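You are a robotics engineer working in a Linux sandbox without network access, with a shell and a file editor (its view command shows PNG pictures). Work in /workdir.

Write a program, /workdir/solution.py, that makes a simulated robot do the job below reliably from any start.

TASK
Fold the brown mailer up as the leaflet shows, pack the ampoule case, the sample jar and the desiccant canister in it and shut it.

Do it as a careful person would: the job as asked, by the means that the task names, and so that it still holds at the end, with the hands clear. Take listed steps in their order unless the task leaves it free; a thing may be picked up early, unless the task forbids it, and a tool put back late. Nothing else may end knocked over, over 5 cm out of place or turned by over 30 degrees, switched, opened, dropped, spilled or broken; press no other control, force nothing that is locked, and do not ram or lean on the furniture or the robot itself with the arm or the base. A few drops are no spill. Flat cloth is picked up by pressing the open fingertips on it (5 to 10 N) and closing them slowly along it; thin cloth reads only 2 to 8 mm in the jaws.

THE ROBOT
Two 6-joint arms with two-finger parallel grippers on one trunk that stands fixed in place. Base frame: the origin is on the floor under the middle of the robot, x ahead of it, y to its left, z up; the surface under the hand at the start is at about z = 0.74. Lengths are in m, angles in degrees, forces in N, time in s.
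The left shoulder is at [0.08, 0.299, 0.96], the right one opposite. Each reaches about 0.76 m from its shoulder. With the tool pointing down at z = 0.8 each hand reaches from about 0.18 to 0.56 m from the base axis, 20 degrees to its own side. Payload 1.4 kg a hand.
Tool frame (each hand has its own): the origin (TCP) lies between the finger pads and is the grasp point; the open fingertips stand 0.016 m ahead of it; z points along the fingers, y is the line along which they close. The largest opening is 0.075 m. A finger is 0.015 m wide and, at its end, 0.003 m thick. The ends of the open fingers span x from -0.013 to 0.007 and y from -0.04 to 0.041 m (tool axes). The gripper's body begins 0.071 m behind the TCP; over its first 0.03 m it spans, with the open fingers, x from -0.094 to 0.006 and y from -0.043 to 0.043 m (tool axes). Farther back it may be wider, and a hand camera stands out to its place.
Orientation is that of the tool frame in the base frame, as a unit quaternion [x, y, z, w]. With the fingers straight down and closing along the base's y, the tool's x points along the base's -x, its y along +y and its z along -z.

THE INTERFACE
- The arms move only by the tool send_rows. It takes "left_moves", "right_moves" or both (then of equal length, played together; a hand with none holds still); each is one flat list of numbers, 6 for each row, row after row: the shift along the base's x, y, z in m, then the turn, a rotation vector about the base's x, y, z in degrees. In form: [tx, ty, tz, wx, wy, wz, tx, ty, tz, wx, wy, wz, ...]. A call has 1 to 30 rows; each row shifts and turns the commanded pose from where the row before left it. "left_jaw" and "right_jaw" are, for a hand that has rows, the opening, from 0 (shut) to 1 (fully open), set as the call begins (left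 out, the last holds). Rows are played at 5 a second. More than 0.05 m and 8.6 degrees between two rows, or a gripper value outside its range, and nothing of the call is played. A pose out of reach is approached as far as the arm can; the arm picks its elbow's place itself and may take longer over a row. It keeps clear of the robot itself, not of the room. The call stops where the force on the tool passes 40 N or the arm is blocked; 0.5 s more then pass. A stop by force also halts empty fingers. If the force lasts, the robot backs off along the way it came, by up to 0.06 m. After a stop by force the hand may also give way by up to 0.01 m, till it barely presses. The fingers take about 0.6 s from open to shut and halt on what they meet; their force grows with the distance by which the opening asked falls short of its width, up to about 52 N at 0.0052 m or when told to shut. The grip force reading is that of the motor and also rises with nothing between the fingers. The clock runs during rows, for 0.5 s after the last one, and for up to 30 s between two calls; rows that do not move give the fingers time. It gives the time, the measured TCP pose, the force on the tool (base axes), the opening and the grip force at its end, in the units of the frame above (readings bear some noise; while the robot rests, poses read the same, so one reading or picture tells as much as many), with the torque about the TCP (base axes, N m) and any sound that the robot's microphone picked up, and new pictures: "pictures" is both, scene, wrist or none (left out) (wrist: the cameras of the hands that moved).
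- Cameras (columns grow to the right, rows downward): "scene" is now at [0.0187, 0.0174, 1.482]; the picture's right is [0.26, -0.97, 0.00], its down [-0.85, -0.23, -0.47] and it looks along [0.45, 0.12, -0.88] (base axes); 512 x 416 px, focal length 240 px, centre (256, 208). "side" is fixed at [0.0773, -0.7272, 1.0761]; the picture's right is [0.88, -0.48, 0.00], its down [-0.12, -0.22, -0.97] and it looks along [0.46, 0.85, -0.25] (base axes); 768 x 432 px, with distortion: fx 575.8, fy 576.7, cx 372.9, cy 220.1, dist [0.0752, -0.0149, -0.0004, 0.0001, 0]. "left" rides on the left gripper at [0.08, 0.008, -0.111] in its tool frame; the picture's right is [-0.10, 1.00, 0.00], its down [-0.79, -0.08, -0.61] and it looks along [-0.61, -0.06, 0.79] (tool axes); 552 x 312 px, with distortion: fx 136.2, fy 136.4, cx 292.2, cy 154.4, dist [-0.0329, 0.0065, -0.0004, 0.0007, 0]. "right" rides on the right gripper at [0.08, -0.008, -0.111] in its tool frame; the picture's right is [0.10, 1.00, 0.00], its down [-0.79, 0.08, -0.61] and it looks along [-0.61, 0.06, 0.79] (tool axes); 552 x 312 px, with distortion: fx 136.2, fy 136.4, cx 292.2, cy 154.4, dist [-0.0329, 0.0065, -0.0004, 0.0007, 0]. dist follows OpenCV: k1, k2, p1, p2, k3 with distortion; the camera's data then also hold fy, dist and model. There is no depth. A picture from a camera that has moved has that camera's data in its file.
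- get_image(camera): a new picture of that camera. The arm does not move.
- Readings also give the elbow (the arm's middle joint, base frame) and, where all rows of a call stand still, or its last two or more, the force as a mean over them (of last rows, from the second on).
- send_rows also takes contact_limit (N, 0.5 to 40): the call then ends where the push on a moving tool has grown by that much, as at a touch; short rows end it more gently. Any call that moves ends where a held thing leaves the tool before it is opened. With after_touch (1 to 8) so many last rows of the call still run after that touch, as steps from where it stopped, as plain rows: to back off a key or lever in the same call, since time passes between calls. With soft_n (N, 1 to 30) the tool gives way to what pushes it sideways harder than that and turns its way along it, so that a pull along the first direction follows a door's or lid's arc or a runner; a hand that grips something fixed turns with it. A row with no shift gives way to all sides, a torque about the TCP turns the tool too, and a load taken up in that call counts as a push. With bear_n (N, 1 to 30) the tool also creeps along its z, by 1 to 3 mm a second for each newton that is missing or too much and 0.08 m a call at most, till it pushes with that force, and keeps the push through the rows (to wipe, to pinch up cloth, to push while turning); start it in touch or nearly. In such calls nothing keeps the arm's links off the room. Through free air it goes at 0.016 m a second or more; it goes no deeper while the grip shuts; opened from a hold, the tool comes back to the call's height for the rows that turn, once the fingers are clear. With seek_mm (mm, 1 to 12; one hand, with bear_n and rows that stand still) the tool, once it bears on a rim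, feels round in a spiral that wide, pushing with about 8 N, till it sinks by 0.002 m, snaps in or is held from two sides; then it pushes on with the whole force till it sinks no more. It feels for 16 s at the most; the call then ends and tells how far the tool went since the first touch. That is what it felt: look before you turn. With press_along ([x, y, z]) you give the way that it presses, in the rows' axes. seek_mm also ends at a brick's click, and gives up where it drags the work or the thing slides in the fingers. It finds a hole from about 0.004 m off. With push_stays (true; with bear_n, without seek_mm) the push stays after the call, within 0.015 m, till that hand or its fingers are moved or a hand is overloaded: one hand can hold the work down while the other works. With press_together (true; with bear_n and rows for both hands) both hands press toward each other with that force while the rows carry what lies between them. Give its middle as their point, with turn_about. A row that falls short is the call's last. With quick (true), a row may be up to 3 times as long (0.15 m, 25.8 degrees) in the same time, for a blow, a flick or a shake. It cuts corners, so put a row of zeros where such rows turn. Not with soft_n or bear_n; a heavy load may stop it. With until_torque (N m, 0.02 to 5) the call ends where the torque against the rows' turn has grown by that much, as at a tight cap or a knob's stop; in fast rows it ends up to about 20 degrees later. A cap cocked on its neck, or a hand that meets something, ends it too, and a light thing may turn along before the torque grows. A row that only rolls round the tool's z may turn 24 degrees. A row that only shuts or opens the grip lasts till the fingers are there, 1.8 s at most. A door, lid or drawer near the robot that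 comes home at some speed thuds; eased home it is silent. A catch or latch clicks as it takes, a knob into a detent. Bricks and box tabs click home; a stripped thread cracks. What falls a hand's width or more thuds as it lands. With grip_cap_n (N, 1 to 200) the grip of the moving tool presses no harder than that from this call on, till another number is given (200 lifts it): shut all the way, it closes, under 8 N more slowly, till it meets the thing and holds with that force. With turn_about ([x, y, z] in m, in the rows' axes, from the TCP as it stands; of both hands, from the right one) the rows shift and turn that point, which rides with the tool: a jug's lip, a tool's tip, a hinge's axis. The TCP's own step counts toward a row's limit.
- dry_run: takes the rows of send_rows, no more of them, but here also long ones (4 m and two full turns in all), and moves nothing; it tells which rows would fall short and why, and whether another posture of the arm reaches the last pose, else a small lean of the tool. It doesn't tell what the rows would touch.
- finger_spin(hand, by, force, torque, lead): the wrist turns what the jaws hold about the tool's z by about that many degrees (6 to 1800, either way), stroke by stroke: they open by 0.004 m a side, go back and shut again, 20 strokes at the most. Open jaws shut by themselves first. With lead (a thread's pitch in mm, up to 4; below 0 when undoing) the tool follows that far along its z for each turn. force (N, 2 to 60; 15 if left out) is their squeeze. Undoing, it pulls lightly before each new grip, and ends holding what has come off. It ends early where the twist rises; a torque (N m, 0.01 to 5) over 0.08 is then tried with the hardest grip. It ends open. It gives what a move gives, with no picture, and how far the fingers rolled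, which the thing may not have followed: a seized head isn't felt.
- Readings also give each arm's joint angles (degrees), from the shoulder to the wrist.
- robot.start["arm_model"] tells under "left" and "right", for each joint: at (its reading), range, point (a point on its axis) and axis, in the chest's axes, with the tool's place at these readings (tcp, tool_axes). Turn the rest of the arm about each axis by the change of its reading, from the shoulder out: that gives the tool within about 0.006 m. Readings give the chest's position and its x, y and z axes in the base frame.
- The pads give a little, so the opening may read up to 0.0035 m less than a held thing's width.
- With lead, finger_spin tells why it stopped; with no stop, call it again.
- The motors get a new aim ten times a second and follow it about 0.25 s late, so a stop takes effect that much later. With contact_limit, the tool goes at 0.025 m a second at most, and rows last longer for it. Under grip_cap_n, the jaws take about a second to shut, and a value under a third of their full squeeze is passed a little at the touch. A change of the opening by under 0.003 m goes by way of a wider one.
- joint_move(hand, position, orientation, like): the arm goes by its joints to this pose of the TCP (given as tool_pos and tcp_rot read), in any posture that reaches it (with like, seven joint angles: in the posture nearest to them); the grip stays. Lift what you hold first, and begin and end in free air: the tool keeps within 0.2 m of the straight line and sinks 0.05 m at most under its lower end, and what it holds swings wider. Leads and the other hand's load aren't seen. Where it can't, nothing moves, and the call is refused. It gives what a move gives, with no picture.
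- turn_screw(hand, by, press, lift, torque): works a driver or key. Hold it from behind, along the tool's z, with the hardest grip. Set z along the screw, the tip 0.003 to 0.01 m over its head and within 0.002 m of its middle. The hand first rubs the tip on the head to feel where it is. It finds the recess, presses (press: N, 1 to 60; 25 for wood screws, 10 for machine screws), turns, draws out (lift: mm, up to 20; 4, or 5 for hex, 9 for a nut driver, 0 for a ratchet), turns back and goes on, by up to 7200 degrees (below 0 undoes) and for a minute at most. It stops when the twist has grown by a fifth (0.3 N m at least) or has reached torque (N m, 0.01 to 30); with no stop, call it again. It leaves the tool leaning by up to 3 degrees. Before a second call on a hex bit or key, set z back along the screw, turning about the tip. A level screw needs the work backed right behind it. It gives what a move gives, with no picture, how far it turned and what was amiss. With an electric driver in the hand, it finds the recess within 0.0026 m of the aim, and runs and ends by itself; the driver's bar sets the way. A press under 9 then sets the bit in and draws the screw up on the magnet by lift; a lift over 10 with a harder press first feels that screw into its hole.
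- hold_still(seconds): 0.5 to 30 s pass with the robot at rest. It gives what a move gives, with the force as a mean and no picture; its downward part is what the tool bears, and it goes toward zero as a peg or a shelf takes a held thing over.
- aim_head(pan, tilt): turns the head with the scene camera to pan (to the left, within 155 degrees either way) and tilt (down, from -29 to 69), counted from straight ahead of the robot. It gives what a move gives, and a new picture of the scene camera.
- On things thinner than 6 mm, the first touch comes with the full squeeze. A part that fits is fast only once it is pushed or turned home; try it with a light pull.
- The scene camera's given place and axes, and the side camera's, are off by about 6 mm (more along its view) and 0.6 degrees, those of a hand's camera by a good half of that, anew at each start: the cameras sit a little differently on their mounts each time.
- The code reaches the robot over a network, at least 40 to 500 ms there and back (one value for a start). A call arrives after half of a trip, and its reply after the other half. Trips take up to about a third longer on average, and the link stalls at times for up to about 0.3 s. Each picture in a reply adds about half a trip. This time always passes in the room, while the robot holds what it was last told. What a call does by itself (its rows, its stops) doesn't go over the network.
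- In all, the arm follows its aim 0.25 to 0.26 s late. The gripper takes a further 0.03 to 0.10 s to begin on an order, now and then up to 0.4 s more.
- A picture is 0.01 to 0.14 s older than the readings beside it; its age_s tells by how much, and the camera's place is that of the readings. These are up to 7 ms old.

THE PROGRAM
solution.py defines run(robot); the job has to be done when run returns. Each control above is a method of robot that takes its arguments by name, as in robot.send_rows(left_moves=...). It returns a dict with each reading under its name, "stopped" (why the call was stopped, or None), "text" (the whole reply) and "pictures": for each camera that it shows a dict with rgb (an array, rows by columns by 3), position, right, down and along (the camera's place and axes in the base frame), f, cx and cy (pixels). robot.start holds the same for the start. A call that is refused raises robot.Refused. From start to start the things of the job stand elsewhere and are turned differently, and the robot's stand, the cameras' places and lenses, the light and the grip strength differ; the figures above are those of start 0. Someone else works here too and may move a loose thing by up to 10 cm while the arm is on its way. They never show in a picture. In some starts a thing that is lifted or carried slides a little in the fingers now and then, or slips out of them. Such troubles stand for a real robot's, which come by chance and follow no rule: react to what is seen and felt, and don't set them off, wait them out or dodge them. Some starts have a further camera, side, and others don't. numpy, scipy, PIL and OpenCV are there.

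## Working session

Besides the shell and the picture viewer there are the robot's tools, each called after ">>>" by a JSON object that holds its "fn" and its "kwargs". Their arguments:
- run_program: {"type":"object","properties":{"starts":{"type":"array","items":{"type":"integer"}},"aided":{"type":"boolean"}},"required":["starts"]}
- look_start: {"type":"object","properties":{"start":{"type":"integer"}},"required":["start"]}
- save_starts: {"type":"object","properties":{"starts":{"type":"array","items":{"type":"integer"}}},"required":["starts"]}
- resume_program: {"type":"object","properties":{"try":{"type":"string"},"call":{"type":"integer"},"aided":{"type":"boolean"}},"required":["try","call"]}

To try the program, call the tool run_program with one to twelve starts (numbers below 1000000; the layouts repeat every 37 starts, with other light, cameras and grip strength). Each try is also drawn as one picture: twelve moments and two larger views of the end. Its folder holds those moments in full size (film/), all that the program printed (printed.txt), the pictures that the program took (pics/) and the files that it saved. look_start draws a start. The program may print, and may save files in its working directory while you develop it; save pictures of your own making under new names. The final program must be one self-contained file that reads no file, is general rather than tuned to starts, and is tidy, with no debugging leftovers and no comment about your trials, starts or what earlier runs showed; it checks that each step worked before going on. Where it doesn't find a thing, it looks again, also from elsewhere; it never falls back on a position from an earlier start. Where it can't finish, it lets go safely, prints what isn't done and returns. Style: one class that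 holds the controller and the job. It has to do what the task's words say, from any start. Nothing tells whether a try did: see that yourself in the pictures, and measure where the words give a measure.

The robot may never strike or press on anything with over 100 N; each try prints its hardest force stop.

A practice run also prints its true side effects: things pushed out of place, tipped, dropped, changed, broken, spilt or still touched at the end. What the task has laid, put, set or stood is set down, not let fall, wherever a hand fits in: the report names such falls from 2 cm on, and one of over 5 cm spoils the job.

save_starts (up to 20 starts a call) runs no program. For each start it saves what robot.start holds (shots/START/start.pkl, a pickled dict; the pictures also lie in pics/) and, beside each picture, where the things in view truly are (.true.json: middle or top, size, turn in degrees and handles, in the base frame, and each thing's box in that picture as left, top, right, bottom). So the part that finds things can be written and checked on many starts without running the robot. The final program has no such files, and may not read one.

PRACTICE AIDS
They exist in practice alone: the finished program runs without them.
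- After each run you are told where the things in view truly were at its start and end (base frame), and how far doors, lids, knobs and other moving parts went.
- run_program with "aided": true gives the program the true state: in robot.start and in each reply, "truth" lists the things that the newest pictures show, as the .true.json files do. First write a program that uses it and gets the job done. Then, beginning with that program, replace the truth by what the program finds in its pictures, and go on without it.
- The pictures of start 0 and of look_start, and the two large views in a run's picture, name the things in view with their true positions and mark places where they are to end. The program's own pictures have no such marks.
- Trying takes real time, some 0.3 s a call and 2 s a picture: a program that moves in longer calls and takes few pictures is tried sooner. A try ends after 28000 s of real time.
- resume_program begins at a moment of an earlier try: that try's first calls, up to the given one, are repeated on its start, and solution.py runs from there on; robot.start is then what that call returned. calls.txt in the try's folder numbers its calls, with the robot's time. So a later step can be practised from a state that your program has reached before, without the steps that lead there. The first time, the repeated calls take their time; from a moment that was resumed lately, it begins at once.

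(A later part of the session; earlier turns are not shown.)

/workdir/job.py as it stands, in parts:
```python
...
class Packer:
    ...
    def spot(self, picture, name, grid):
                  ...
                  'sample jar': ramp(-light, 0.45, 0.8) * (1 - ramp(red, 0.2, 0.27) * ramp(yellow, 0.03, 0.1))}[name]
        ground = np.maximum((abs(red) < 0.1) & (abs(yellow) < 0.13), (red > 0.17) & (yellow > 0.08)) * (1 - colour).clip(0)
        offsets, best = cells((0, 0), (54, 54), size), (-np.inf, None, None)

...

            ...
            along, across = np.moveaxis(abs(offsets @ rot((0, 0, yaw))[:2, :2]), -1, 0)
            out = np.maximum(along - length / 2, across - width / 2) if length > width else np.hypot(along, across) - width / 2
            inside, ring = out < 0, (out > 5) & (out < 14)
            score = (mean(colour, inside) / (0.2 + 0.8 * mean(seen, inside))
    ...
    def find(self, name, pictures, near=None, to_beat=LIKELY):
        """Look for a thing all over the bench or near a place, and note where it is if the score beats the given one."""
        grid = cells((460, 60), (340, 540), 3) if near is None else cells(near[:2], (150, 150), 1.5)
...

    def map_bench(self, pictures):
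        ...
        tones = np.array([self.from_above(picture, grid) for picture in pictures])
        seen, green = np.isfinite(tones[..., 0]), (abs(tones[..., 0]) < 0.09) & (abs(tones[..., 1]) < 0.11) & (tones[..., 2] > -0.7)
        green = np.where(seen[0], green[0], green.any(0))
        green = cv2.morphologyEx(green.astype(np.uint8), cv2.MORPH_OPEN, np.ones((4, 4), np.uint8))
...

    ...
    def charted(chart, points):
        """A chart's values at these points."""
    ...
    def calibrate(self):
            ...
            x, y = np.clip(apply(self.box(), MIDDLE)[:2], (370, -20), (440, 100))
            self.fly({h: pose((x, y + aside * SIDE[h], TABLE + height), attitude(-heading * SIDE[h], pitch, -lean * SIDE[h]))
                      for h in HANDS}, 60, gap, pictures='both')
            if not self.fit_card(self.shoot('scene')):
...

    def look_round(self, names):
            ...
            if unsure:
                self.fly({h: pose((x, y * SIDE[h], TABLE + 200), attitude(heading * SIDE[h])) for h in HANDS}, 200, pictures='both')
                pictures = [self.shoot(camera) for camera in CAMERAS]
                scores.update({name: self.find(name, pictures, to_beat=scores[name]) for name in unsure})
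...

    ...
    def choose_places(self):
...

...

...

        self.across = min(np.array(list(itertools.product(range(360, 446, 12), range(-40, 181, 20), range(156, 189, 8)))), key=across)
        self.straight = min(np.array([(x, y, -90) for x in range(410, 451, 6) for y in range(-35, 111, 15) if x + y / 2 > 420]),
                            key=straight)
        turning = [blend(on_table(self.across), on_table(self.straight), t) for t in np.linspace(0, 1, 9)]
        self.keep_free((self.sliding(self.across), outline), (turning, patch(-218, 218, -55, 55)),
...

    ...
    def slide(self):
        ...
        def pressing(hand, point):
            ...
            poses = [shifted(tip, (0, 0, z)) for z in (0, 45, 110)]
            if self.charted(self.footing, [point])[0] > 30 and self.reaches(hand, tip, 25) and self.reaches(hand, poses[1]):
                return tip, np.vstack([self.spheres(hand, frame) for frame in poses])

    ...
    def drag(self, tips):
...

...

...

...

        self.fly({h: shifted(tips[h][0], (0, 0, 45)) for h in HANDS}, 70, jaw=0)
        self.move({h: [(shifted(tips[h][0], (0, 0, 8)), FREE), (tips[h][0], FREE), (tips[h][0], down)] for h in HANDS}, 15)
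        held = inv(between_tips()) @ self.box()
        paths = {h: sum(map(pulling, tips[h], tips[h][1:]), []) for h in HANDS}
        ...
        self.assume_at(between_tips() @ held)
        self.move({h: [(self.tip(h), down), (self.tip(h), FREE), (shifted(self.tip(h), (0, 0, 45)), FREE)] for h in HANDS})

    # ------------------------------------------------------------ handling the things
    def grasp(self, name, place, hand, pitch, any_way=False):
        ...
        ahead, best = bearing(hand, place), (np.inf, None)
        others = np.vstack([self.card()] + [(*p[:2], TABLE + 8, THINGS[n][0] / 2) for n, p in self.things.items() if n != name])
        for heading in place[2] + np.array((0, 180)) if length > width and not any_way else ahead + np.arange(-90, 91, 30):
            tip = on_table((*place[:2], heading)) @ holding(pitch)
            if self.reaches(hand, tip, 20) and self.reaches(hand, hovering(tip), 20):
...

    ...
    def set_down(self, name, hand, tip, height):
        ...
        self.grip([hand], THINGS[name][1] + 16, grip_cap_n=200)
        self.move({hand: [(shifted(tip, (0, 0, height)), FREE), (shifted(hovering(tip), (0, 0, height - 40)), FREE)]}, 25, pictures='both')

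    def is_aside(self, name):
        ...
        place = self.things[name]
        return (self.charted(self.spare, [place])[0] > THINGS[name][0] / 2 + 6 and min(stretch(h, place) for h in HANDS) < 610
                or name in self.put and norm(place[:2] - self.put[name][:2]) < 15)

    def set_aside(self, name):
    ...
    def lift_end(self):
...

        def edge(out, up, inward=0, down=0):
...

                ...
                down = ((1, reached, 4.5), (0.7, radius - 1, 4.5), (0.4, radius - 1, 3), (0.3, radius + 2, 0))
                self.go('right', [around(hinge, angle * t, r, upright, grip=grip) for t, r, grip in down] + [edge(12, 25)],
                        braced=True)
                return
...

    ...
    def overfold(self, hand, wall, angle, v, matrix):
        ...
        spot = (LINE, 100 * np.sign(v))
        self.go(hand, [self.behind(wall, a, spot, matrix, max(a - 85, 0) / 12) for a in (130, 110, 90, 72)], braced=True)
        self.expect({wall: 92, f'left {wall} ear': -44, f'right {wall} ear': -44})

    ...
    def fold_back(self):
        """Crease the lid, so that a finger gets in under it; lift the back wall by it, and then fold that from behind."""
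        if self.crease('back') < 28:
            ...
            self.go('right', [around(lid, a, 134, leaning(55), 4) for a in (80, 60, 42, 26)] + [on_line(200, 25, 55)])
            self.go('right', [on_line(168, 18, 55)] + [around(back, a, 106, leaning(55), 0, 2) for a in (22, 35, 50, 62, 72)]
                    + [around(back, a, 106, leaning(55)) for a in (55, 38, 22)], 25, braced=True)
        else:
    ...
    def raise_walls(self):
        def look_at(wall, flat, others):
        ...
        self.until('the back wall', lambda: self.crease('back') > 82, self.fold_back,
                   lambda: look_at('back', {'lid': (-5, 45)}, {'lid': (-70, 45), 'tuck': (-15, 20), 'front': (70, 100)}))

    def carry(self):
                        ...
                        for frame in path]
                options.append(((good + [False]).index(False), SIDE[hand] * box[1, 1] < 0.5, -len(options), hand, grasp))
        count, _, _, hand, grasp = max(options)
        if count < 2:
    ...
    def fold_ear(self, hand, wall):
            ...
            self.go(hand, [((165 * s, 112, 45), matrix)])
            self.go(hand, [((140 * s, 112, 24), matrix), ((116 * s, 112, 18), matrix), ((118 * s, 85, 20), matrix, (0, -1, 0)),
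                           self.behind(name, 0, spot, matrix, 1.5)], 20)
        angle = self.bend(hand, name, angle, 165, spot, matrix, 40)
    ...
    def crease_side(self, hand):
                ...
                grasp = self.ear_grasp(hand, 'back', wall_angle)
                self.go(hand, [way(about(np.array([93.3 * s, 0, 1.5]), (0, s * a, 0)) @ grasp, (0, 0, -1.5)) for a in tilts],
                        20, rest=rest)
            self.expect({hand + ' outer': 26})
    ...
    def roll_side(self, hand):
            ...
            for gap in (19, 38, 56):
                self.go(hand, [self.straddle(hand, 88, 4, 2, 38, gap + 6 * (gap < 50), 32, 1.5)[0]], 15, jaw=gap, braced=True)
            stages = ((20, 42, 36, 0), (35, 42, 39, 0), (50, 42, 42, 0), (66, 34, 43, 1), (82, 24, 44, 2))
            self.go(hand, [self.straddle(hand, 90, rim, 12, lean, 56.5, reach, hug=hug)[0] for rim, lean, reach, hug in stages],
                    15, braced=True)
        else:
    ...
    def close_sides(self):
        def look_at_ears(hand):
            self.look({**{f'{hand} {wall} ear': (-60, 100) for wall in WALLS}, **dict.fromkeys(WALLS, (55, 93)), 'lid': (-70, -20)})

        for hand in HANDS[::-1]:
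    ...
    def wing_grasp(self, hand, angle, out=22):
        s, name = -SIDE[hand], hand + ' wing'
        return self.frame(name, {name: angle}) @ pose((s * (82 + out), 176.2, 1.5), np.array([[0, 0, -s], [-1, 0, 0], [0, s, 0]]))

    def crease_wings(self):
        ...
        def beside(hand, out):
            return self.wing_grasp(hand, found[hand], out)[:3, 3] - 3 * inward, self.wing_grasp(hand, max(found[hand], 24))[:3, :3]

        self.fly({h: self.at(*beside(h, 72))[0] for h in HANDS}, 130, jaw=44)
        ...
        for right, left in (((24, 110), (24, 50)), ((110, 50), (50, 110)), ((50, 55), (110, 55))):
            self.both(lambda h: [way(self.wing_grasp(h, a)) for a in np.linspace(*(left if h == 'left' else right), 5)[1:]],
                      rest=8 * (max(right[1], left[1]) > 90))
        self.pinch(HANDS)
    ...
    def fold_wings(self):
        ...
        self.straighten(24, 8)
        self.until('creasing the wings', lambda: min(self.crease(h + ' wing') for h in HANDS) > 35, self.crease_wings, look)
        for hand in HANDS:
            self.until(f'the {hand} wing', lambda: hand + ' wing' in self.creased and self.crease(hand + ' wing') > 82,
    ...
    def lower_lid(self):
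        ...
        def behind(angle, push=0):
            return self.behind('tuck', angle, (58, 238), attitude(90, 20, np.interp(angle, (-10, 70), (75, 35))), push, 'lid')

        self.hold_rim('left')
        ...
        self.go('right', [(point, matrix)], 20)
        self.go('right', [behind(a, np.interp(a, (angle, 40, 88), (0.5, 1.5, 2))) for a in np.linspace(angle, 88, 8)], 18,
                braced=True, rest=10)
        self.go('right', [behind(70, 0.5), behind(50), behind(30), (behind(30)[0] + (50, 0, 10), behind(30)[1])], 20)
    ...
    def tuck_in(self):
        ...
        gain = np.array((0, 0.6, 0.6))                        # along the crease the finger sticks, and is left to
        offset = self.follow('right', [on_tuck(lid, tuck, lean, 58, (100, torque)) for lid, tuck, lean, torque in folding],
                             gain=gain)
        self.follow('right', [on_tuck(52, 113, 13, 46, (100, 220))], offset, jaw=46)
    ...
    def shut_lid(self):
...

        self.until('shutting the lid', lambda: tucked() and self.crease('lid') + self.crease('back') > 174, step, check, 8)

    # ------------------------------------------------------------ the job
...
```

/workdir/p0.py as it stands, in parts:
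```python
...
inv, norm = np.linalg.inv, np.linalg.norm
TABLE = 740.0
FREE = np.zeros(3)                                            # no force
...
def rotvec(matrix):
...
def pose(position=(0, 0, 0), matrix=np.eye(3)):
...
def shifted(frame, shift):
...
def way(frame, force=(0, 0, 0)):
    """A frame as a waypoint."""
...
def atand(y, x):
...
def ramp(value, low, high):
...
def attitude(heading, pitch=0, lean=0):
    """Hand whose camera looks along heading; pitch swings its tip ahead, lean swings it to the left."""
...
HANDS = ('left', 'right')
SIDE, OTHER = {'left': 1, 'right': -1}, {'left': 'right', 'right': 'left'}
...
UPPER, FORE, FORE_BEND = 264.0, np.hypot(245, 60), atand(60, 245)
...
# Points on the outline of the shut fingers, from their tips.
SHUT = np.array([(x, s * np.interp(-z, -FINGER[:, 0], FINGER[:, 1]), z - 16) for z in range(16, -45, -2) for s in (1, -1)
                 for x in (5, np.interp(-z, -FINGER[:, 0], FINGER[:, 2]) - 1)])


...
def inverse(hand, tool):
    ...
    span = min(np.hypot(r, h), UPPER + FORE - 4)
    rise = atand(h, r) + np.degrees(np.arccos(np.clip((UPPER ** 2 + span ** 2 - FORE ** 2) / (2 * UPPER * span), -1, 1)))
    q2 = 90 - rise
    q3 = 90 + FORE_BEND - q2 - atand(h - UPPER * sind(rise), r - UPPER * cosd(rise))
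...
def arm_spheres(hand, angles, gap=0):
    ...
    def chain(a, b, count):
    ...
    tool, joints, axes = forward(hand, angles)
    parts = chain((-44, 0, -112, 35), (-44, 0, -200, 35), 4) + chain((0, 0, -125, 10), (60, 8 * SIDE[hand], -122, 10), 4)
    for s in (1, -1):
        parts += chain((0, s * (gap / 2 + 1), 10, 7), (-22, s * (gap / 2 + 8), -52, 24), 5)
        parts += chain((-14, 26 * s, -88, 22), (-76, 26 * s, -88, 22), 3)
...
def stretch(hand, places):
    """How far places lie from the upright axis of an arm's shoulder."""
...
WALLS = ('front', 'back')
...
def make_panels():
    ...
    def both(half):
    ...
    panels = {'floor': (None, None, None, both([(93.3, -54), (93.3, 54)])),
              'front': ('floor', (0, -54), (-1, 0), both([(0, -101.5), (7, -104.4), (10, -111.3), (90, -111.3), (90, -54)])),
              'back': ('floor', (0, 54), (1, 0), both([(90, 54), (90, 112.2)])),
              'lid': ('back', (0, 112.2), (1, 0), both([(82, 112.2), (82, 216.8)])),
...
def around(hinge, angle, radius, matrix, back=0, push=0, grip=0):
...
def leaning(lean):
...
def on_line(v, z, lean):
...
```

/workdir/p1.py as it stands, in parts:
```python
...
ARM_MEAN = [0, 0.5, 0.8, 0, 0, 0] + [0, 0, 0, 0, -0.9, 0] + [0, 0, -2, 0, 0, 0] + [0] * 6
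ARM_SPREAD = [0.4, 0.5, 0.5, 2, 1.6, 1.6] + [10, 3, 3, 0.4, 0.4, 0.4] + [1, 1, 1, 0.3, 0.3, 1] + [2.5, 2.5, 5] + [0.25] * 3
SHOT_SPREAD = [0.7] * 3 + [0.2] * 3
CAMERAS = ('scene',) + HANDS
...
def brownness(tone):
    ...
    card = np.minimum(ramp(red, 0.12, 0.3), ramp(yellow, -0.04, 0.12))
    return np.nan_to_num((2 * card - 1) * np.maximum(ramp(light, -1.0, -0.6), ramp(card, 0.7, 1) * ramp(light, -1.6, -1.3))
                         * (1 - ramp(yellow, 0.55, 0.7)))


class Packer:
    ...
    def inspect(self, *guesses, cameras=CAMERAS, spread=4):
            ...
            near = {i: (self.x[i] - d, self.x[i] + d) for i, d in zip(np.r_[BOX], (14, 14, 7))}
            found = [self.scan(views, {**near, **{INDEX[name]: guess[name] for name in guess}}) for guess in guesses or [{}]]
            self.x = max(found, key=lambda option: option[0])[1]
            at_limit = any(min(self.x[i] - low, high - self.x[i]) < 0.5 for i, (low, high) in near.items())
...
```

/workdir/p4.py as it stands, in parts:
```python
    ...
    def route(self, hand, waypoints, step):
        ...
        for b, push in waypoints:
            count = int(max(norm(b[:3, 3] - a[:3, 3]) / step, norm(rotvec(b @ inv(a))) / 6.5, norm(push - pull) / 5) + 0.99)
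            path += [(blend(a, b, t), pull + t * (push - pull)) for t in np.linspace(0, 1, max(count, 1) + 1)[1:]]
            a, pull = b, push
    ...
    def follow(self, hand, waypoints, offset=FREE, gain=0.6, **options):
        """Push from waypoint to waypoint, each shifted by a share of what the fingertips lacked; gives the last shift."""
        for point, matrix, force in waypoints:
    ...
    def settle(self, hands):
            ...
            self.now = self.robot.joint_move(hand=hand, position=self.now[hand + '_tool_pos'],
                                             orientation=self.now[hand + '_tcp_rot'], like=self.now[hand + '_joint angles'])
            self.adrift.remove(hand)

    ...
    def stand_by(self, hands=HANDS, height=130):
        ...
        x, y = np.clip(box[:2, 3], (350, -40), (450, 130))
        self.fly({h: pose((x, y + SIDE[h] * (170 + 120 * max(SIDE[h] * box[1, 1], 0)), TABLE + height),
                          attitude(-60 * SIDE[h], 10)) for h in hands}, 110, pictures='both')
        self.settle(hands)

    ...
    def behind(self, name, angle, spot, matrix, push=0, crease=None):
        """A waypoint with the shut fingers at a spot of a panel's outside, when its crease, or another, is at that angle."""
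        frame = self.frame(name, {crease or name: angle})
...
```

```bash
cd /workdir && cat ed.py && cp job.py old/job_078b.py && cat > e9.py <<'EOF'
import re
def sub(f,a,b):
    s=open(f).read()
    assert s.count(a)==1,(f,a,s.count(a))
    open(f,'w').write(s.replace(a,b))
sub('p0.py',"""z - 16) for z in range(16, -45, -2) for s in (1, -1)
                 for x in (5,""","""z - 16)
                 for z in range(16, -45, -2) for s in (1, -1)
                 for x in (5,""")
sub('p0.py',"""    rise = atand(h, r) + np.degrees(np.arccos(np.clip((UPPER ** 2 + span ** 2 - FORE ** 2) / (2 * UPPER * span), -1, 1)))
""","""    cosine = (UPPER ** 2 + span ** 2 - FORE ** 2) / (2 * UPPER * span)
    rise = atand(h, r) + np.degrees(np.arccos(np.clip(cosine, -1, 1)))
""")
sub('p0.py',"""    parts = chain((-44, 0, -112, 35), (-44, 0, -200, 35), 4) + chain((0, 0, -125, 10), (60, 8 * SIDE[hand], -122, 10), 4)
""","""    parts = chain((-44, 0, -112, 35), (-44, 0, -200, 35), 4)
    parts += chain((0, 0, -125, 10), (60, 8 * SIDE[hand], -122, 10), 4)
""")
sub('p0.py',"""(0, -54), (-1, 0), both([(0, -101.5)""","""(0, -54), (-1, 0),
                        both([(0, -101.5)""")
sub('p1.py',"""ARM_SPREAD = [0.4, 0.5, 0.5, 2, 1.6, 1.6] + [10, 3, 3, 0.4, 0.4, 0.4] + [1, 1, 1, 0.3, 0.3, 1] + [2.5, 2.5, 5] + [0.25] * 3
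""","""ARM_SPREAD = ([0.4, 0.5, 0.5, 2, 1.6, 1.6] + [10, 3, 3, 0.4, 0.4, 0.4] + [1, 1, 1, 0.3, 0.3, 1]
              + [2.5, 2.5, 5, 0.25, 0.25, 0.25])
""")
sub('p1.py',"""    return np.nan_to_num((2 * card - 1) * np.maximum(ramp(light, -1.0, -0.6), ramp(card, 0.7, 1) * ramp(light, -1.6, -1.3))
                         * (1 - ramp(yellow, 0.55, 0.7)))
""","""    lit = np.maximum(ramp(light, -1.0, -0.6), ramp(card, 0.7, 1) * ramp(light, -1.6, -1.3))
    return np.nan_to_num((2 * card - 1) * lit * (1 - ramp(yellow, 0.55, 0.7)))
""")
sub('p1.py',"""for name in guess}}) for guess in guesses or [{}]]""","""for name in guess}})
                     for guess in guesses or [{}]]""")
sub('p3.py',"""        ground = np.maximum((abs(red) < 0.1) & (abs(yellow) < 0.13), (red > 0.17) & (yellow > 0.08)) * (1 - colour).clip(0)
""","""        bench, card = (abs(red) < 0.1) & (abs(yellow) < 0.13), (red > 0.17) & (yellow > 0.08)
        ground = (bench | card) * (1 - colour).clip(0)
""")
sub('p3.py',"""            out = np.maximum(along - length / 2, across - width / 2) if length > width else np.hypot(along, across) - width / 2
""","""            out = (np.maximum(along - length / 2, across - width / 2) if length > width
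                   else np.hypot(along, across) - width / 2)
""")
sub('p3.py','''"""Look for a thing all over the bench or near a place, and note where it is if the score beats the given one."""''','''"""Look for a thing all over the bench or near a place; note where it is if its score beats the given one."""''')
sub('p3.py',"""        seen, green = np.isfinite(tones[..., 0]), (abs(tones[..., 0]) < 0.09) & (abs(tones[..., 1]) < 0.11) & (tones[..., 2] > -0.7)
""","""        red, yellow, light = np.moveaxis(tones, -1, 0)
        seen, green = np.isfinite(red), (abs(red) < 0.09) & (abs(yellow) < 0.11) & (light > -0.7)
""")
sub('p4.py',"""            count = int(max(norm(b[:3, 3] - a[:3, 3]) / step, norm(rotvec(b @ inv(a))) / 6.5, norm(push - pull) / 5) + 0.99)
""","""            shares = norm(b[:3, 3] - a[:3, 3]) / step, norm(rotvec(b @ inv(a))) / 6.5, norm(push - pull) / 5
            count = int(max(shares) + 0.99)
""")
sub('p4.py',"""        for hand, shift, turn in re.findall(r'(left|right) hand out of reach.*?short by ([\\d.]+) m and ([\\d.]+)', self.now['text']):
""","""        shortfalls = re.findall(r'(left|right) hand out of reach.*?short by ([\\d.]+) m and ([\\d.]+)', self.now['text'])
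        for hand, shift, turn in shortfalls:
""")
sub('p4.py','''"""Push from waypoint to waypoint, each shifted by a share of what the fingertips lacked; gives the last shift."""''','''"""Push from waypoint to waypoint, each shifted by a share of what the tips lacked; gives the last shift."""''')
sub('p4.py',"""orientation=self.now[hand + '_tcp_rot'], like=self.now[hand + '_joint angles'])""","""orientation=self.now[hand + '_tcp_rot'],
                                             like=self.now[hand + '_joint angles'])""")
sub('p4.py','''"""A waypoint with the shut fingers at a spot of a panel's outside, when its crease, or another, is at that angle."""''','''"""A waypoint with the shut fingers at a spot of a panel's outside, its crease or another at that angle."""''')
sub('p5.py',"""TABLE + height), attitude(-heading * SIDE[h], pitch, -lean * SIDE[h]))
                      for h in HANDS}, 60, gap, pictures='both')""","""TABLE + height),
                              attitude(-heading * SIDE[h], pitch, -lean * SIDE[h])) for h in HANDS},
                     60, gap, pictures='both')""")
sub('p5.py',"""attitude(heading * SIDE[h])) for h in HANDS}, 200, pictures='both')""","""attitude(heading * SIDE[h])) for h in HANDS},
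                         200, pictures='both')""")
sub('p5.py',"""        self.across = min(np.array(list(itertools.product(range(360, 446, 12), range(-40, 181, 20), range(156, 189, 8)))), key=across)
        self.straight = min(np.array([(x, y, -90) for x in range(410, 451, 6) for y in range(-35, 111, 15) if x + y / 2 > 420]),
                            key=straight)
""","""        places = list(itertools.product(range(360, 446, 12), range(-40, 181, 20), range(156, 189, 8)))
        self.across = min(np.array(places), key=across)
        places = [(x, y, -90) for x in range(410, 451, 6) for y in range(-35, 111, 15) if x + y / 2 > 420]
        self.straight = min(np.array(places), key=straight)
""")
sub('p5.py',"""            if self.charted(self.footing, [point])[0] > 30 and self.reaches(hand, tip, 25) and self.reaches(hand, poses[1]):
""","""            on_bench = self.charted(self.footing, [point])[0] > 30
            if on_bench and self.reaches(hand, tip, 25) and self.reaches(hand, poses[1]):
""")
sub('p5.py',"""(tips[h][0], down)] for h in HANDS}, 15)""","""(tips[h][0], down)]
                   for h in HANDS}, 15)""")
sub('p5.py',"""(shifted(self.tip(h), (0, 0, 45)), FREE)] for h in HANDS})""","""(shifted(self.tip(h), (0, 0, 45)), FREE)]
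                   for h in HANDS})""")
sub('p5.py',"""        others = np.vstack([self.card()] + [(*p[:2], TABLE + 8, THINGS[n][0] / 2) for n, p in self.things.items() if n != name])
        for heading in place[2] + np.array((0, 180)) if length > width and not any_way else ahead + np.arange(-90, 91, 30):
""","""        others = [(*p[:2], TABLE + 8, THINGS[n][0] / 2) for n, p in self.things.items() if n != name]
        others = np.vstack([self.card(), *others])
        lengthwise = length > width and not any_way
        for heading in place[2] + np.array((0, 180)) if lengthwise else ahead + np.arange(-90, 91, 30):
""")
sub('p5.py',"""(shifted(hovering(tip), (0, 0, height - 40)), FREE)]}, 25, pictures='both')""","""(shifted(hovering(tip), (0, 0, height - 40)), FREE)]},
                  25, pictures='both')""")
sub('p5.py',"""        return (self.charted(self.spare, [place])[0] > THINGS[name][0] / 2 + 6 and min(stretch(h, place) for h in HANDS) < 610
                or name in self.put and norm(place[:2] - self.put[name][:2]) < 15)
""","""        clear = self.charted(self.spare, [place])[0] > THINGS[name][0] / 2 + 6
        return (clear and min(stretch(h, place) for h in HANDS) < 610
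                or name in self.put and norm(place[:2] - self.put[name][:2]) < 15)
""")
sub('p6.py',"""for t, r, grip in down] + [edge(12, 25)],
                        braced=True)""","""for t, r, grip in down]
                        + [edge(12, 25)], braced=True)""")
sub('p6.py',"""for a in (130, 110, 90, 72)], braced=True)""","""for a in (130, 110, 90, 72)],
                braced=True)""")
sub('p6.py','''"""Crease the lid, so that a finger gets in under it; lift the back wall by it, and then fold that from behind."""''','''"""Crease the lid, so that a finger gets under it; lift the back wall by it, then fold that from behind."""''')
sub('p6.py',"""[on_line(168, 18, 55)] + [around(back, a, 106, leaning(55), 0, 2) for a in (22, 35, 50, 62, 72)]""","""[on_line(168, 18, 55)]
                    + [around(back, a, 106, leaning(55), 0, 2) for a in (22, 35, 50, 62, 72)]""")
sub('p6.py',"""lambda: look_at('back', {'lid': (-5, 45)}, {'lid': (-70, 45), 'tuck'""","""lambda: look_at('back', {'lid': (-5, 45)},
                                   {'lid': (-70, 45), 'tuck'""")
sub('p6.py',"""                options.append(((good + [False]).index(False), SIDE[hand] * box[1, 1] < 0.5, -len(options), hand, grasp))
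""","""                own_side = SIDE[hand] * box[1, 1] < 0.5
                options.append(((good + [False]).index(False), own_side, -len(options), hand, grasp))
""")
sub('p6.py',"""((116 * s, 112, 18), matrix), ((118 * s, 85, 20), matrix, (0, -1, 0)),
                           self.behind(name, 0, spot, matrix, 1.5)], 20)""","""((116 * s, 112, 18), matrix),
                           ((118 * s, 85, 20), matrix, (0, -1, 0)), self.behind(name, 0, spot, matrix, 1.5)], 20)""")
sub('p6.py',"""@ grasp, (0, 0, -1.5)) for a in tilts],
                        20, rest=rest)""","""@ grasp, (0, 0, -1.5))
                               for a in tilts], 20, rest=rest)""")
sub('p6.py',"""32, 1.5)[0]], 15, jaw=gap, braced=True)""","""32, 1.5)[0]],
                        15, jaw=gap, braced=True)""")
sub('p6.py',"""hug=hug)[0] for rim, lean, reach, hug in stages],
                    15, braced=True)""","""hug=hug)[0]
                           for rim, lean, reach, hug in stages], 15, braced=True)""")
sub('p6.py',"""(-60, 100) for wall in WALLS}, **dict.fromkeys(WALLS, (55, 93)), 'lid': (-70, -20)})""","""(-60, 100) for wall in WALLS},
                       **dict.fromkeys(WALLS, (55, 93)), 'lid': (-70, -20)})""")
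sub('p6.py',"""        return self.frame(name, {name: angle}) @ pose((s * (82 + out), 176.2, 1.5), np.array([[0, 0, -s], [-1, 0, 0], [0, s, 0]]))
""","""        edgeways = np.array([[0, 0, -s], [-1, 0, 0], [0, s, 0]])
        return self.frame(name, {name: angle}) @ pose((s * (82 + out), 176.2, 1.5), edgeways)
""")
sub('p6.py',"""            return self.wing_grasp(hand, found[hand], out)[:3, 3] - 3 * inward, self.wing_grasp(hand, max(found[hand], 24))[:3, :3]
""","""            return (self.wing_grasp(hand, found[hand], out)[:3, 3] - 3 * inward,
                    self.wing_grasp(hand, max(found[hand], 24))[:3, :3])
""")
sub('p6.py',"""            self.both(lambda h: [way(self.wing_grasp(h, a)) for a in np.linspace(*(left if h == 'left' else right), 5)[1:]],
""","""            turns = dict(left=left, right=right)
            self.both(lambda h: [way(self.wing_grasp(h, a)) for a in np.linspace(*turns[h], 5)[1:]],
""")
sub('p6.py',"""for h in HANDS) > 35, self.crease_wings, look)""","""for h in HANDS) > 35,
                   self.crease_wings, look)""")
sub('p6.py',"""            return self.behind('tuck', angle, (58, 238), attitude(90, 20, np.interp(angle, (-10, 70), (75, 35))), push, 'lid')
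""","""            lean = np.interp(angle, (-10, 70), (75, 35))
            return self.behind('tuck', angle, (58, 238), attitude(90, 20, lean), push, 'lid')
""")
sub('p6.py',"""for a in np.linspace(angle, 88, 8)], 18,
                braced=True, rest=10)""","""for a in np.linspace(angle, 88, 8)],
                18, braced=True, rest=10)""")
sub('p6.py',"""(100, torque)) for lid, tuck, lean, torque in folding],
                             gain=gain)""","""(100, torque))
                                       for lid, tuck, lean, torque in folding], gain=gain)""")
sub('p6.py',"""self.crease('back') > 174, step, check, 8)""","""self.crease('back') > 174,
                   step, check, 8)""")
EOF
python e9.py && sh mk.sh && python -c "import job" && awk 'length>120{print FILENAME":"FNR": "$0}' p?.py; cat > unused.py <<'EOF'
import ast,re,collections
s=open('job.py').read(); t=ast.parse(s)
words=collections.Counter(re.findall(r'[A-Za-z_]\w*',s))
for n in ast.walk(t):
    if isinstance(n,(ast.FunctionDef,ast.ClassDef)) and words[n.name]<2: print('unused def',n.name)
for n in t.body:
    if isinstance(n,ast.Assign):
        for m in ast.walk(n.targets[0]):
            if isinstance(m,ast.Name) and words[m.id]<2: print('unused const',m.id)
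for n in ast.walk(t):
    if isinstance(n,ast.FunctionDef):
        st={m.id for m in ast.walk(n) if isinstance(m,ast.Name) and isinstance(m.ctx,ast.Store)}|{a.arg for a in n.args.args}
        ld={m.id for m in ast.walk(n) if isinstance(m,ast.Name) and isinstance(m.ctx,ast.Load)}
        if st-ld-{'_','self'}: print(n.name,st-ld-{'_','self'})
for a in set(re.findall(r'self\.(\w+)',s)):
    if words[a]<2: print('attr',a)
EOF
python unused.py; cat exp.py | head -60; cat dev.py
```

```text
def sub(f,a,b,n=1):
    s=open(f).read(); assert s.count(a)>=1,(f,a); assert n==0 or s.count(a)==1,('many',f,a); open(f,'w').write(s.replace(a,b))
def between(f,a,b,new):
    s=open(f).read(); i=s.index(a); j=s.index(b,i) if b else len(s); open(f,'w').write(s[:i]+new+s[j:])
unused def run
unused def __init__
from dev import *
class Exp(Dev):
    only=None
class Back(Dev):
    only=[3]
class Lid(Dev):
    def work(s):
        s.pinched=set(); s.creased=False; s.look(); s.straight=s.x[BOX].copy(); s.fold_wings(); s.shut_lid()
RESUME=[('runs/066_start32/st58.pkl',Back),('runs/066_start0/st289.pkl',Lid)]
import os,sys,pickle,time,traceback,re,numpy as np,cv2
from job import *
import job
np.set_printoptions(precision=1,suppress=True,linewidth=220)
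TN={'front wall':'front','back wall':'back','lid':'lid','tuck flap':'tuck'}
for h in HANDS: TN.update({h+' front ear':h+' front ear',h+' back ear':h+' back ear',h+' lid wing':h+' wing',h+' outer wall':h+' outer',h+' wall top':h+' rim',h+' inner wall':h+' inner'})
I=lambda v:','.join('%d'%round(a) for a in v)
def short(n): w=n.split(); return n if len(w)==1 else w[0][0].upper()+(''.join(a[0] for a in w[1:]) if len(w)>2 else w[1][:3])
def truth_of(T):
    A={};B=None;C={}
    for t in T:
        if t['name']=='brown mailer': B=np.array([t['centre'][0]*1e3,t['centre'][1]*1e3,t['yaw'],t['tilt']])
        elif t['name'] in THINGS: C[t['name']]=np.r_[np.array(t['centre'])*1e3-(0,0,740),t['yaw'],t['tilt']]
        elif 'now' in t and t['name'][13:] in TN: A[TN[t['name'][13:]]]=t['now']
    for t in T:
        w=t['name'].split()[-2:]
        if w[-1]=='ear' and w[0] not in A and B is not None:
            a=np.array(t['axis'])*np.sign(t['axis'][2]+1e-9)
            if a[2]>.03: A[w[0]]=atand(a[2],(a@rot((0,0,B[2])))[1]*(1 if w[0]=='back' else -1))
    return B,A,C
def overlay(P,pic,k=2,x=None):
    im=cv2.resize(np.ascontiguousarray(pic['rgb'][...,::-1]),None,fx=k,fy=k,interpolation=cv2.INTER_CUBIC)
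    for p in P.card_edges(pic,P.x if x is None else x)[0]: cv2.circle(im,tuple(np.round((p+0.5)*k-0.5).astype(int).tolist()),1,(255,0,255),-1)
    return im
SKIP=('go','follow','attempt','both','hop','fly','move','<lambda>','press','release','bend','park','stand_by','look','grip','pinch','send','wait','<listcomp>','<genexpr>','shoot','until')
def caller():
    f=sys._getframe(2); via=''
    while f.f_code.co_name in SKIP:
        if f.f_code.co_name in('press','release','bend','park','stand_by','fly','pinch'): via=f.f_code.co_name
        f=f.f_back
    return f.f_code.co_name+('/'+via if via else '')
class Tap:
    def __init__(s,r,n=0): s.r=r; s.start=r.start; s.log=[]; s.n=n; s.Refused=getattr(r,'Refused',Exception); s.truth=r.start.get('truth',[])
    def __getattr__(s,name):
        def f(**k):
            r=getattr(s.r,name)(**k); s.n+=name!='dry_run'; s.log.append((s.n,name,k,{a:b for a,b in r.items() if a!='pictures'}))
            if r.get('truth'): s.truth=r['truth']
            return r
        return f
class Stop(Exception): pass
class Dev(Packer):
    only=None; stop=None
    def __init__(s,robot,state=None):
        if state: s.robot=Tap(robot); s.now=robot.start
        else: super().__init__(Tap(robot)); s.true={}; s.shown={}
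        s.f=open('out.txt','w'); s.data=[]; s.cpu=time.process_time()
        if state:
            d=pickle.load(open(state,'rb')); s.robot.n=d.pop('n'); last=d.pop('last'); s.tried=[]; s.__dict__.update(d); s.shown={}; s.creased=s.creased if isinstance(s.creased,set) else set()
            for h in HANDS:
                new=s.read(h); s.now=last; old=s.read(h); s.now=robot.start
                if norm((new-old)[:3,3])>2:
                    dq=inverse(h,new)[0]-inverse(h,old)[0]; s.sent[h]=forward(h,inverse(h,s.sent[h])[0]+dq)[0]; s.angles[h]=s.angles[h]+dq; s.aim[h]=(s.tip(h),s.aim[h][1]); s.say('RESYNC',h,I((new-old)[:3,3]))
        job.print=s.shout
    def shout(s,*a): s.say('!!',*a); print(*a)
    def state(s): return dict({k:v for k,v in s.__dict__.items() if k not in('robot','now','f','data','cpu')},n=s.robot.n,last={k:v for k,v in s.now.items() if k!='pictures'})
    def save(s): pickle.dump(s.state(),open('st%d.pkl'%s.robot.n,'wb'))
    def say(s,*a): print(*a,file=s.f,flush=True)
    def tr(s):
        B,A,C=truth_of(s.robot.truth); s.true.update(A)
        A={short(k):'%.0f'%(round(v)+0) for k,v in sorted(A.items())}
        if B is not None: A['M']='%d,%d,%d/%d'%tuple(B)
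        for k,v in C.items(): A[k.split()[1][:3]]='%d,%d,%d,%d/%d'%tuple(v)
        out=' '.join(k+'='+v for k,v in A.items() if s.shown.get(k,'0')!=v); s.shown.update(A); return out
    def send(s,rows,jaws,**o):
        why=super().send(rows,jaws,**o)
        if why: s.say(s.robot.n,'STOP',caller(),why[:170])
        for l in s.now['text'].split('\n'):
            if any(w in l for w in('heard','short by','meet')): s.say(s.robot.n,'  ',l[:150])
        return why
    def move(s,paths,*a,**o):
        w=caller(); B=inv(s.box())
        try: super().move(paths,*a,**o)
        finally:
            free=w.split('/')[-1] in('park','stand_by','fly','release'); t=s.tr()
            e={h:(B@s.tip(h)-B@paths[h][-1][0])[:3,3] for h in paths}
            if not free or t or max(map(norm,e.values()))>8:
                s.say(s.robot.n,w,*['%s %s e%s F%s%s'%(h[0].upper(),I((B@s.tip(h))[:3,3]),I(e[h]),I(s.effort(h)),' g%.0f'%s.gap(h) if s.gap(h)>.5 else '') for h in paths],t)
    def grip(s,hands,gap,*a,**o):
        w=caller()
        try: super().grip(hands,gap,*a,**o)
        finally: s.say(s.robot.n,w,'grip',*['%.1f/%.0fN'%(s.gap(h),s.now[h+'_finger_force']) for h in hands],s.tr())
    def keep(s,kind,pics,**k):
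        B,A,C=truth_of(s.robot.truth); s.true.update(A)
        s.data.append(dict(kind=kind,n=s.robot.n,pics=[{a:b for a,b in p.items() if a not in('tone','brown','light')} for p in pics],x=s.x.copy(),cov=s.cov.copy(),mount=s.mount,B=B,true=dict(s.true),fresh=set(A),C=C,things=dict(s.things),now={a:b for a,b in s.now.items() if a!='pictures'},**k))
    def inspect(s,*guesses,cameras=CAMERAS,spread=4):
        doubts=list(dict.fromkeys(k for g in guesses for k in g))
        s.keep('inspect',[s.shoot(c) for c in cameras],doubts=doubts,guesses=guesses,spread=spread); s.fits=[]; t=time.process_time()
        try: super().inspect(*guesses,cameras=cameras,spread=spread)
        finally:
            B,A,C=truth_of(s.robot.truth)
            s.say(s.robot.n,'SEE',I(s.x[BOX]),'' if B is None else 'err '+I(np.r_[s.x[BOX][:2]-B[:2],wrap(s.x[BOX][2]-B[2])]),*['%s=%.0f%s'%(short(k),s.crease(k),'(%.0f)'%A[k] if k in A else '') for k in doubts],*s.fits,'%.1fs'%(time.process_time()-t),s.tr()); s.fits=None
    def fit_card(s,p):
        if s.__dict__.get('fits') is None: s.keep('fit',[p])
        ok=super().fit_card(p); t=p['name'][0]+'!'*(not ok)
        if s.__dict__.get('fits') is None: s.say(s.robot.n,'fit',t,I(s.x[BOX]))
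        else: s.fits.append(t)
        return ok
    def search(s,*a,**k): super().search(*a,**k); s.say(s.robot.n,'SEARCH',I(s.x[BOX]))
    def spot(s,*a): r=super().spot(*a); s.scores.append('%s%.2f'%(a[0]['name'][0],r[0])); return r
    def find(s,name,pictures,near=None,to_beat=LIKELY):
        s.keep('find',pictures,name=name,near=near); s.scores=[]; r=super().find(name,pictures,near,to_beat); ok=r>to_beat; C=truth_of(s.robot.truth)[2]
        s.say(s.robot.n,'find',name.split()[1],*s.scores,*([I(s.things[name])] if ok else ['NOT']),*(['err',I(np.r_[s.things[name][:2]-C[name][:2],(s.things[name][2]-C[name][3]+90)%180-90 if 'case' in name else []])] if ok and name in C else [])); return r
    def settle(s,hands):
        a=s.adrift&set(hands); super().settle(hands)
        if a: s.say(s.robot.n,'settle',*[h[0]+' '+I((s.read(h)-s.sent[h])[:3,3]) for h in a],s.now['stopped'] or '')
    def choose_places(s): super().choose_places(); s.say('PLACES',s.across,s.straight)
    def until(s,what,done,step,check,tries=3):
        def go():
            s.save(); s.say('--',what,'call',s.robot.n,'t=%.0f cpu=%.0f'%(s.now['time'],time.process_time()-s.cpu))
            if s.stop and s.stop in what: raise Stop
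            step()
        super().until(what,done,go,check,tries)
    def stages(s):
        def wrapped(i,f):
            def g(): s.save(); s.say('== stage',i,'call',s.robot.n,'t=%.0f'%s.now['time']); f()
            return g
        return [(n,wrapped(i,f)) for i,(n,f) in enumerate(super().stages()) if s.only is None or i in s.only]
    def done(s):
        s.save(); s.say('END call',s.robot.n,'t=%.0f cpu=%.0f'%(s.now['time'],time.process_time()-s.cpu),s.tr()); s.f.close()
        pickle.dump(s.robot.log,open('log.pkl','wb')); pickle.dump(s.data,open('data.pkl','wb'))
def revive(d,cls=Packer):
    """a Packer in the state of a kept record, and its pictures"""
    P=cls.__new__(cls); P.x=d['x'].copy(); P.cov=d['cov'].copy(); P.mount=d['mount']; P.things=dict(d['things']); P.now=dict(d['now'],pictures={p['name']:p for p in d['pics']})
    P.tip=lambda h:P.tool(h,inverse(h,P.read(h))[0],P.x)@TIP
    return P,[P.shoot(p['name']) for p in d['pics']]
```

```bash
cd /workdir && (timeout 500 python t35.py | tail -5; timeout 300 python t36.py | tail -5)
```

```text
066_start12 522,-24,143 across 432,-40,164 > 432,-40,164 room97 5/5[315,-6|480,-236] 1.1s
066_start16 559,214,33 across 444,180,180 > 444,180,180 room22 11/18[307,200|533,-46] 9/9[374,260|494,40] 6.6s
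066_start23 421,13,-143 across 444,-20,164 > 444,-20,164 room102 8/8[533,38|376,-256] 0.9s
066_start3 531,11,114 across 372,80,180 > 408,80,172 room125 9/9[350,169|483,-107] 0.9s
066_start32 413,20,-73 across 408,100,180 > 408,100,180 room113 10/12[497,145|316,-23] 4/4[408,180|358,-40] 1.6s
46 cas r 340,-117 p12 h-1 >320,-288,3; jar l 387,337 p12 h6 >304,400,22; || cas r 320,-288 p12 h2 >in; can l 570,363 p25 h7 >544,368,8; can l 544,368 p12 h7 >in; jar l 304,400 p12 h22 >in; 8.7s
47 cas r 461,-236 p12 h-66 >352,-352,-10; can l 546,297 p12 h0 >512,336,5; jar l 368,289 p12 h-2 >336,352,11; || cas r 352,-352 p12 h-10 >in; can l 512,336 p12 h4 >in; jar l 336,352 p11 h10 >in; 8.7s
48 cas r 342,-188 p12 h35 >320,-320,-4; jar l 399,413 p34 h48 >352,416,52; || cas r 320,-320 p12 h-4 >in; can l 272,420 p34 h89 >353,336,7; can l 353,336 p12 h7 >in; jar l 352,416 p34 h51 >353,384,16; jar l 353,384 p12 h16 >in; 11.2s
50 can l 365,287 p12 h-2 >320,336,8; jar l 451,251 p12 h-7 >400,352,9; || cas r 381,-336 p12 h63 >in; can l 320,336 p12 h7 >in; jar l 400,352 p12 h8 >in; 7.7s
51 cas r 453,-210 p12 h-71 >480,-256,6; || cas r 480,-256 p12 h5 >in; can l 283,313 p12 h-56 >in; jar l 554,397 p11 h11 >in; 5.0s
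```

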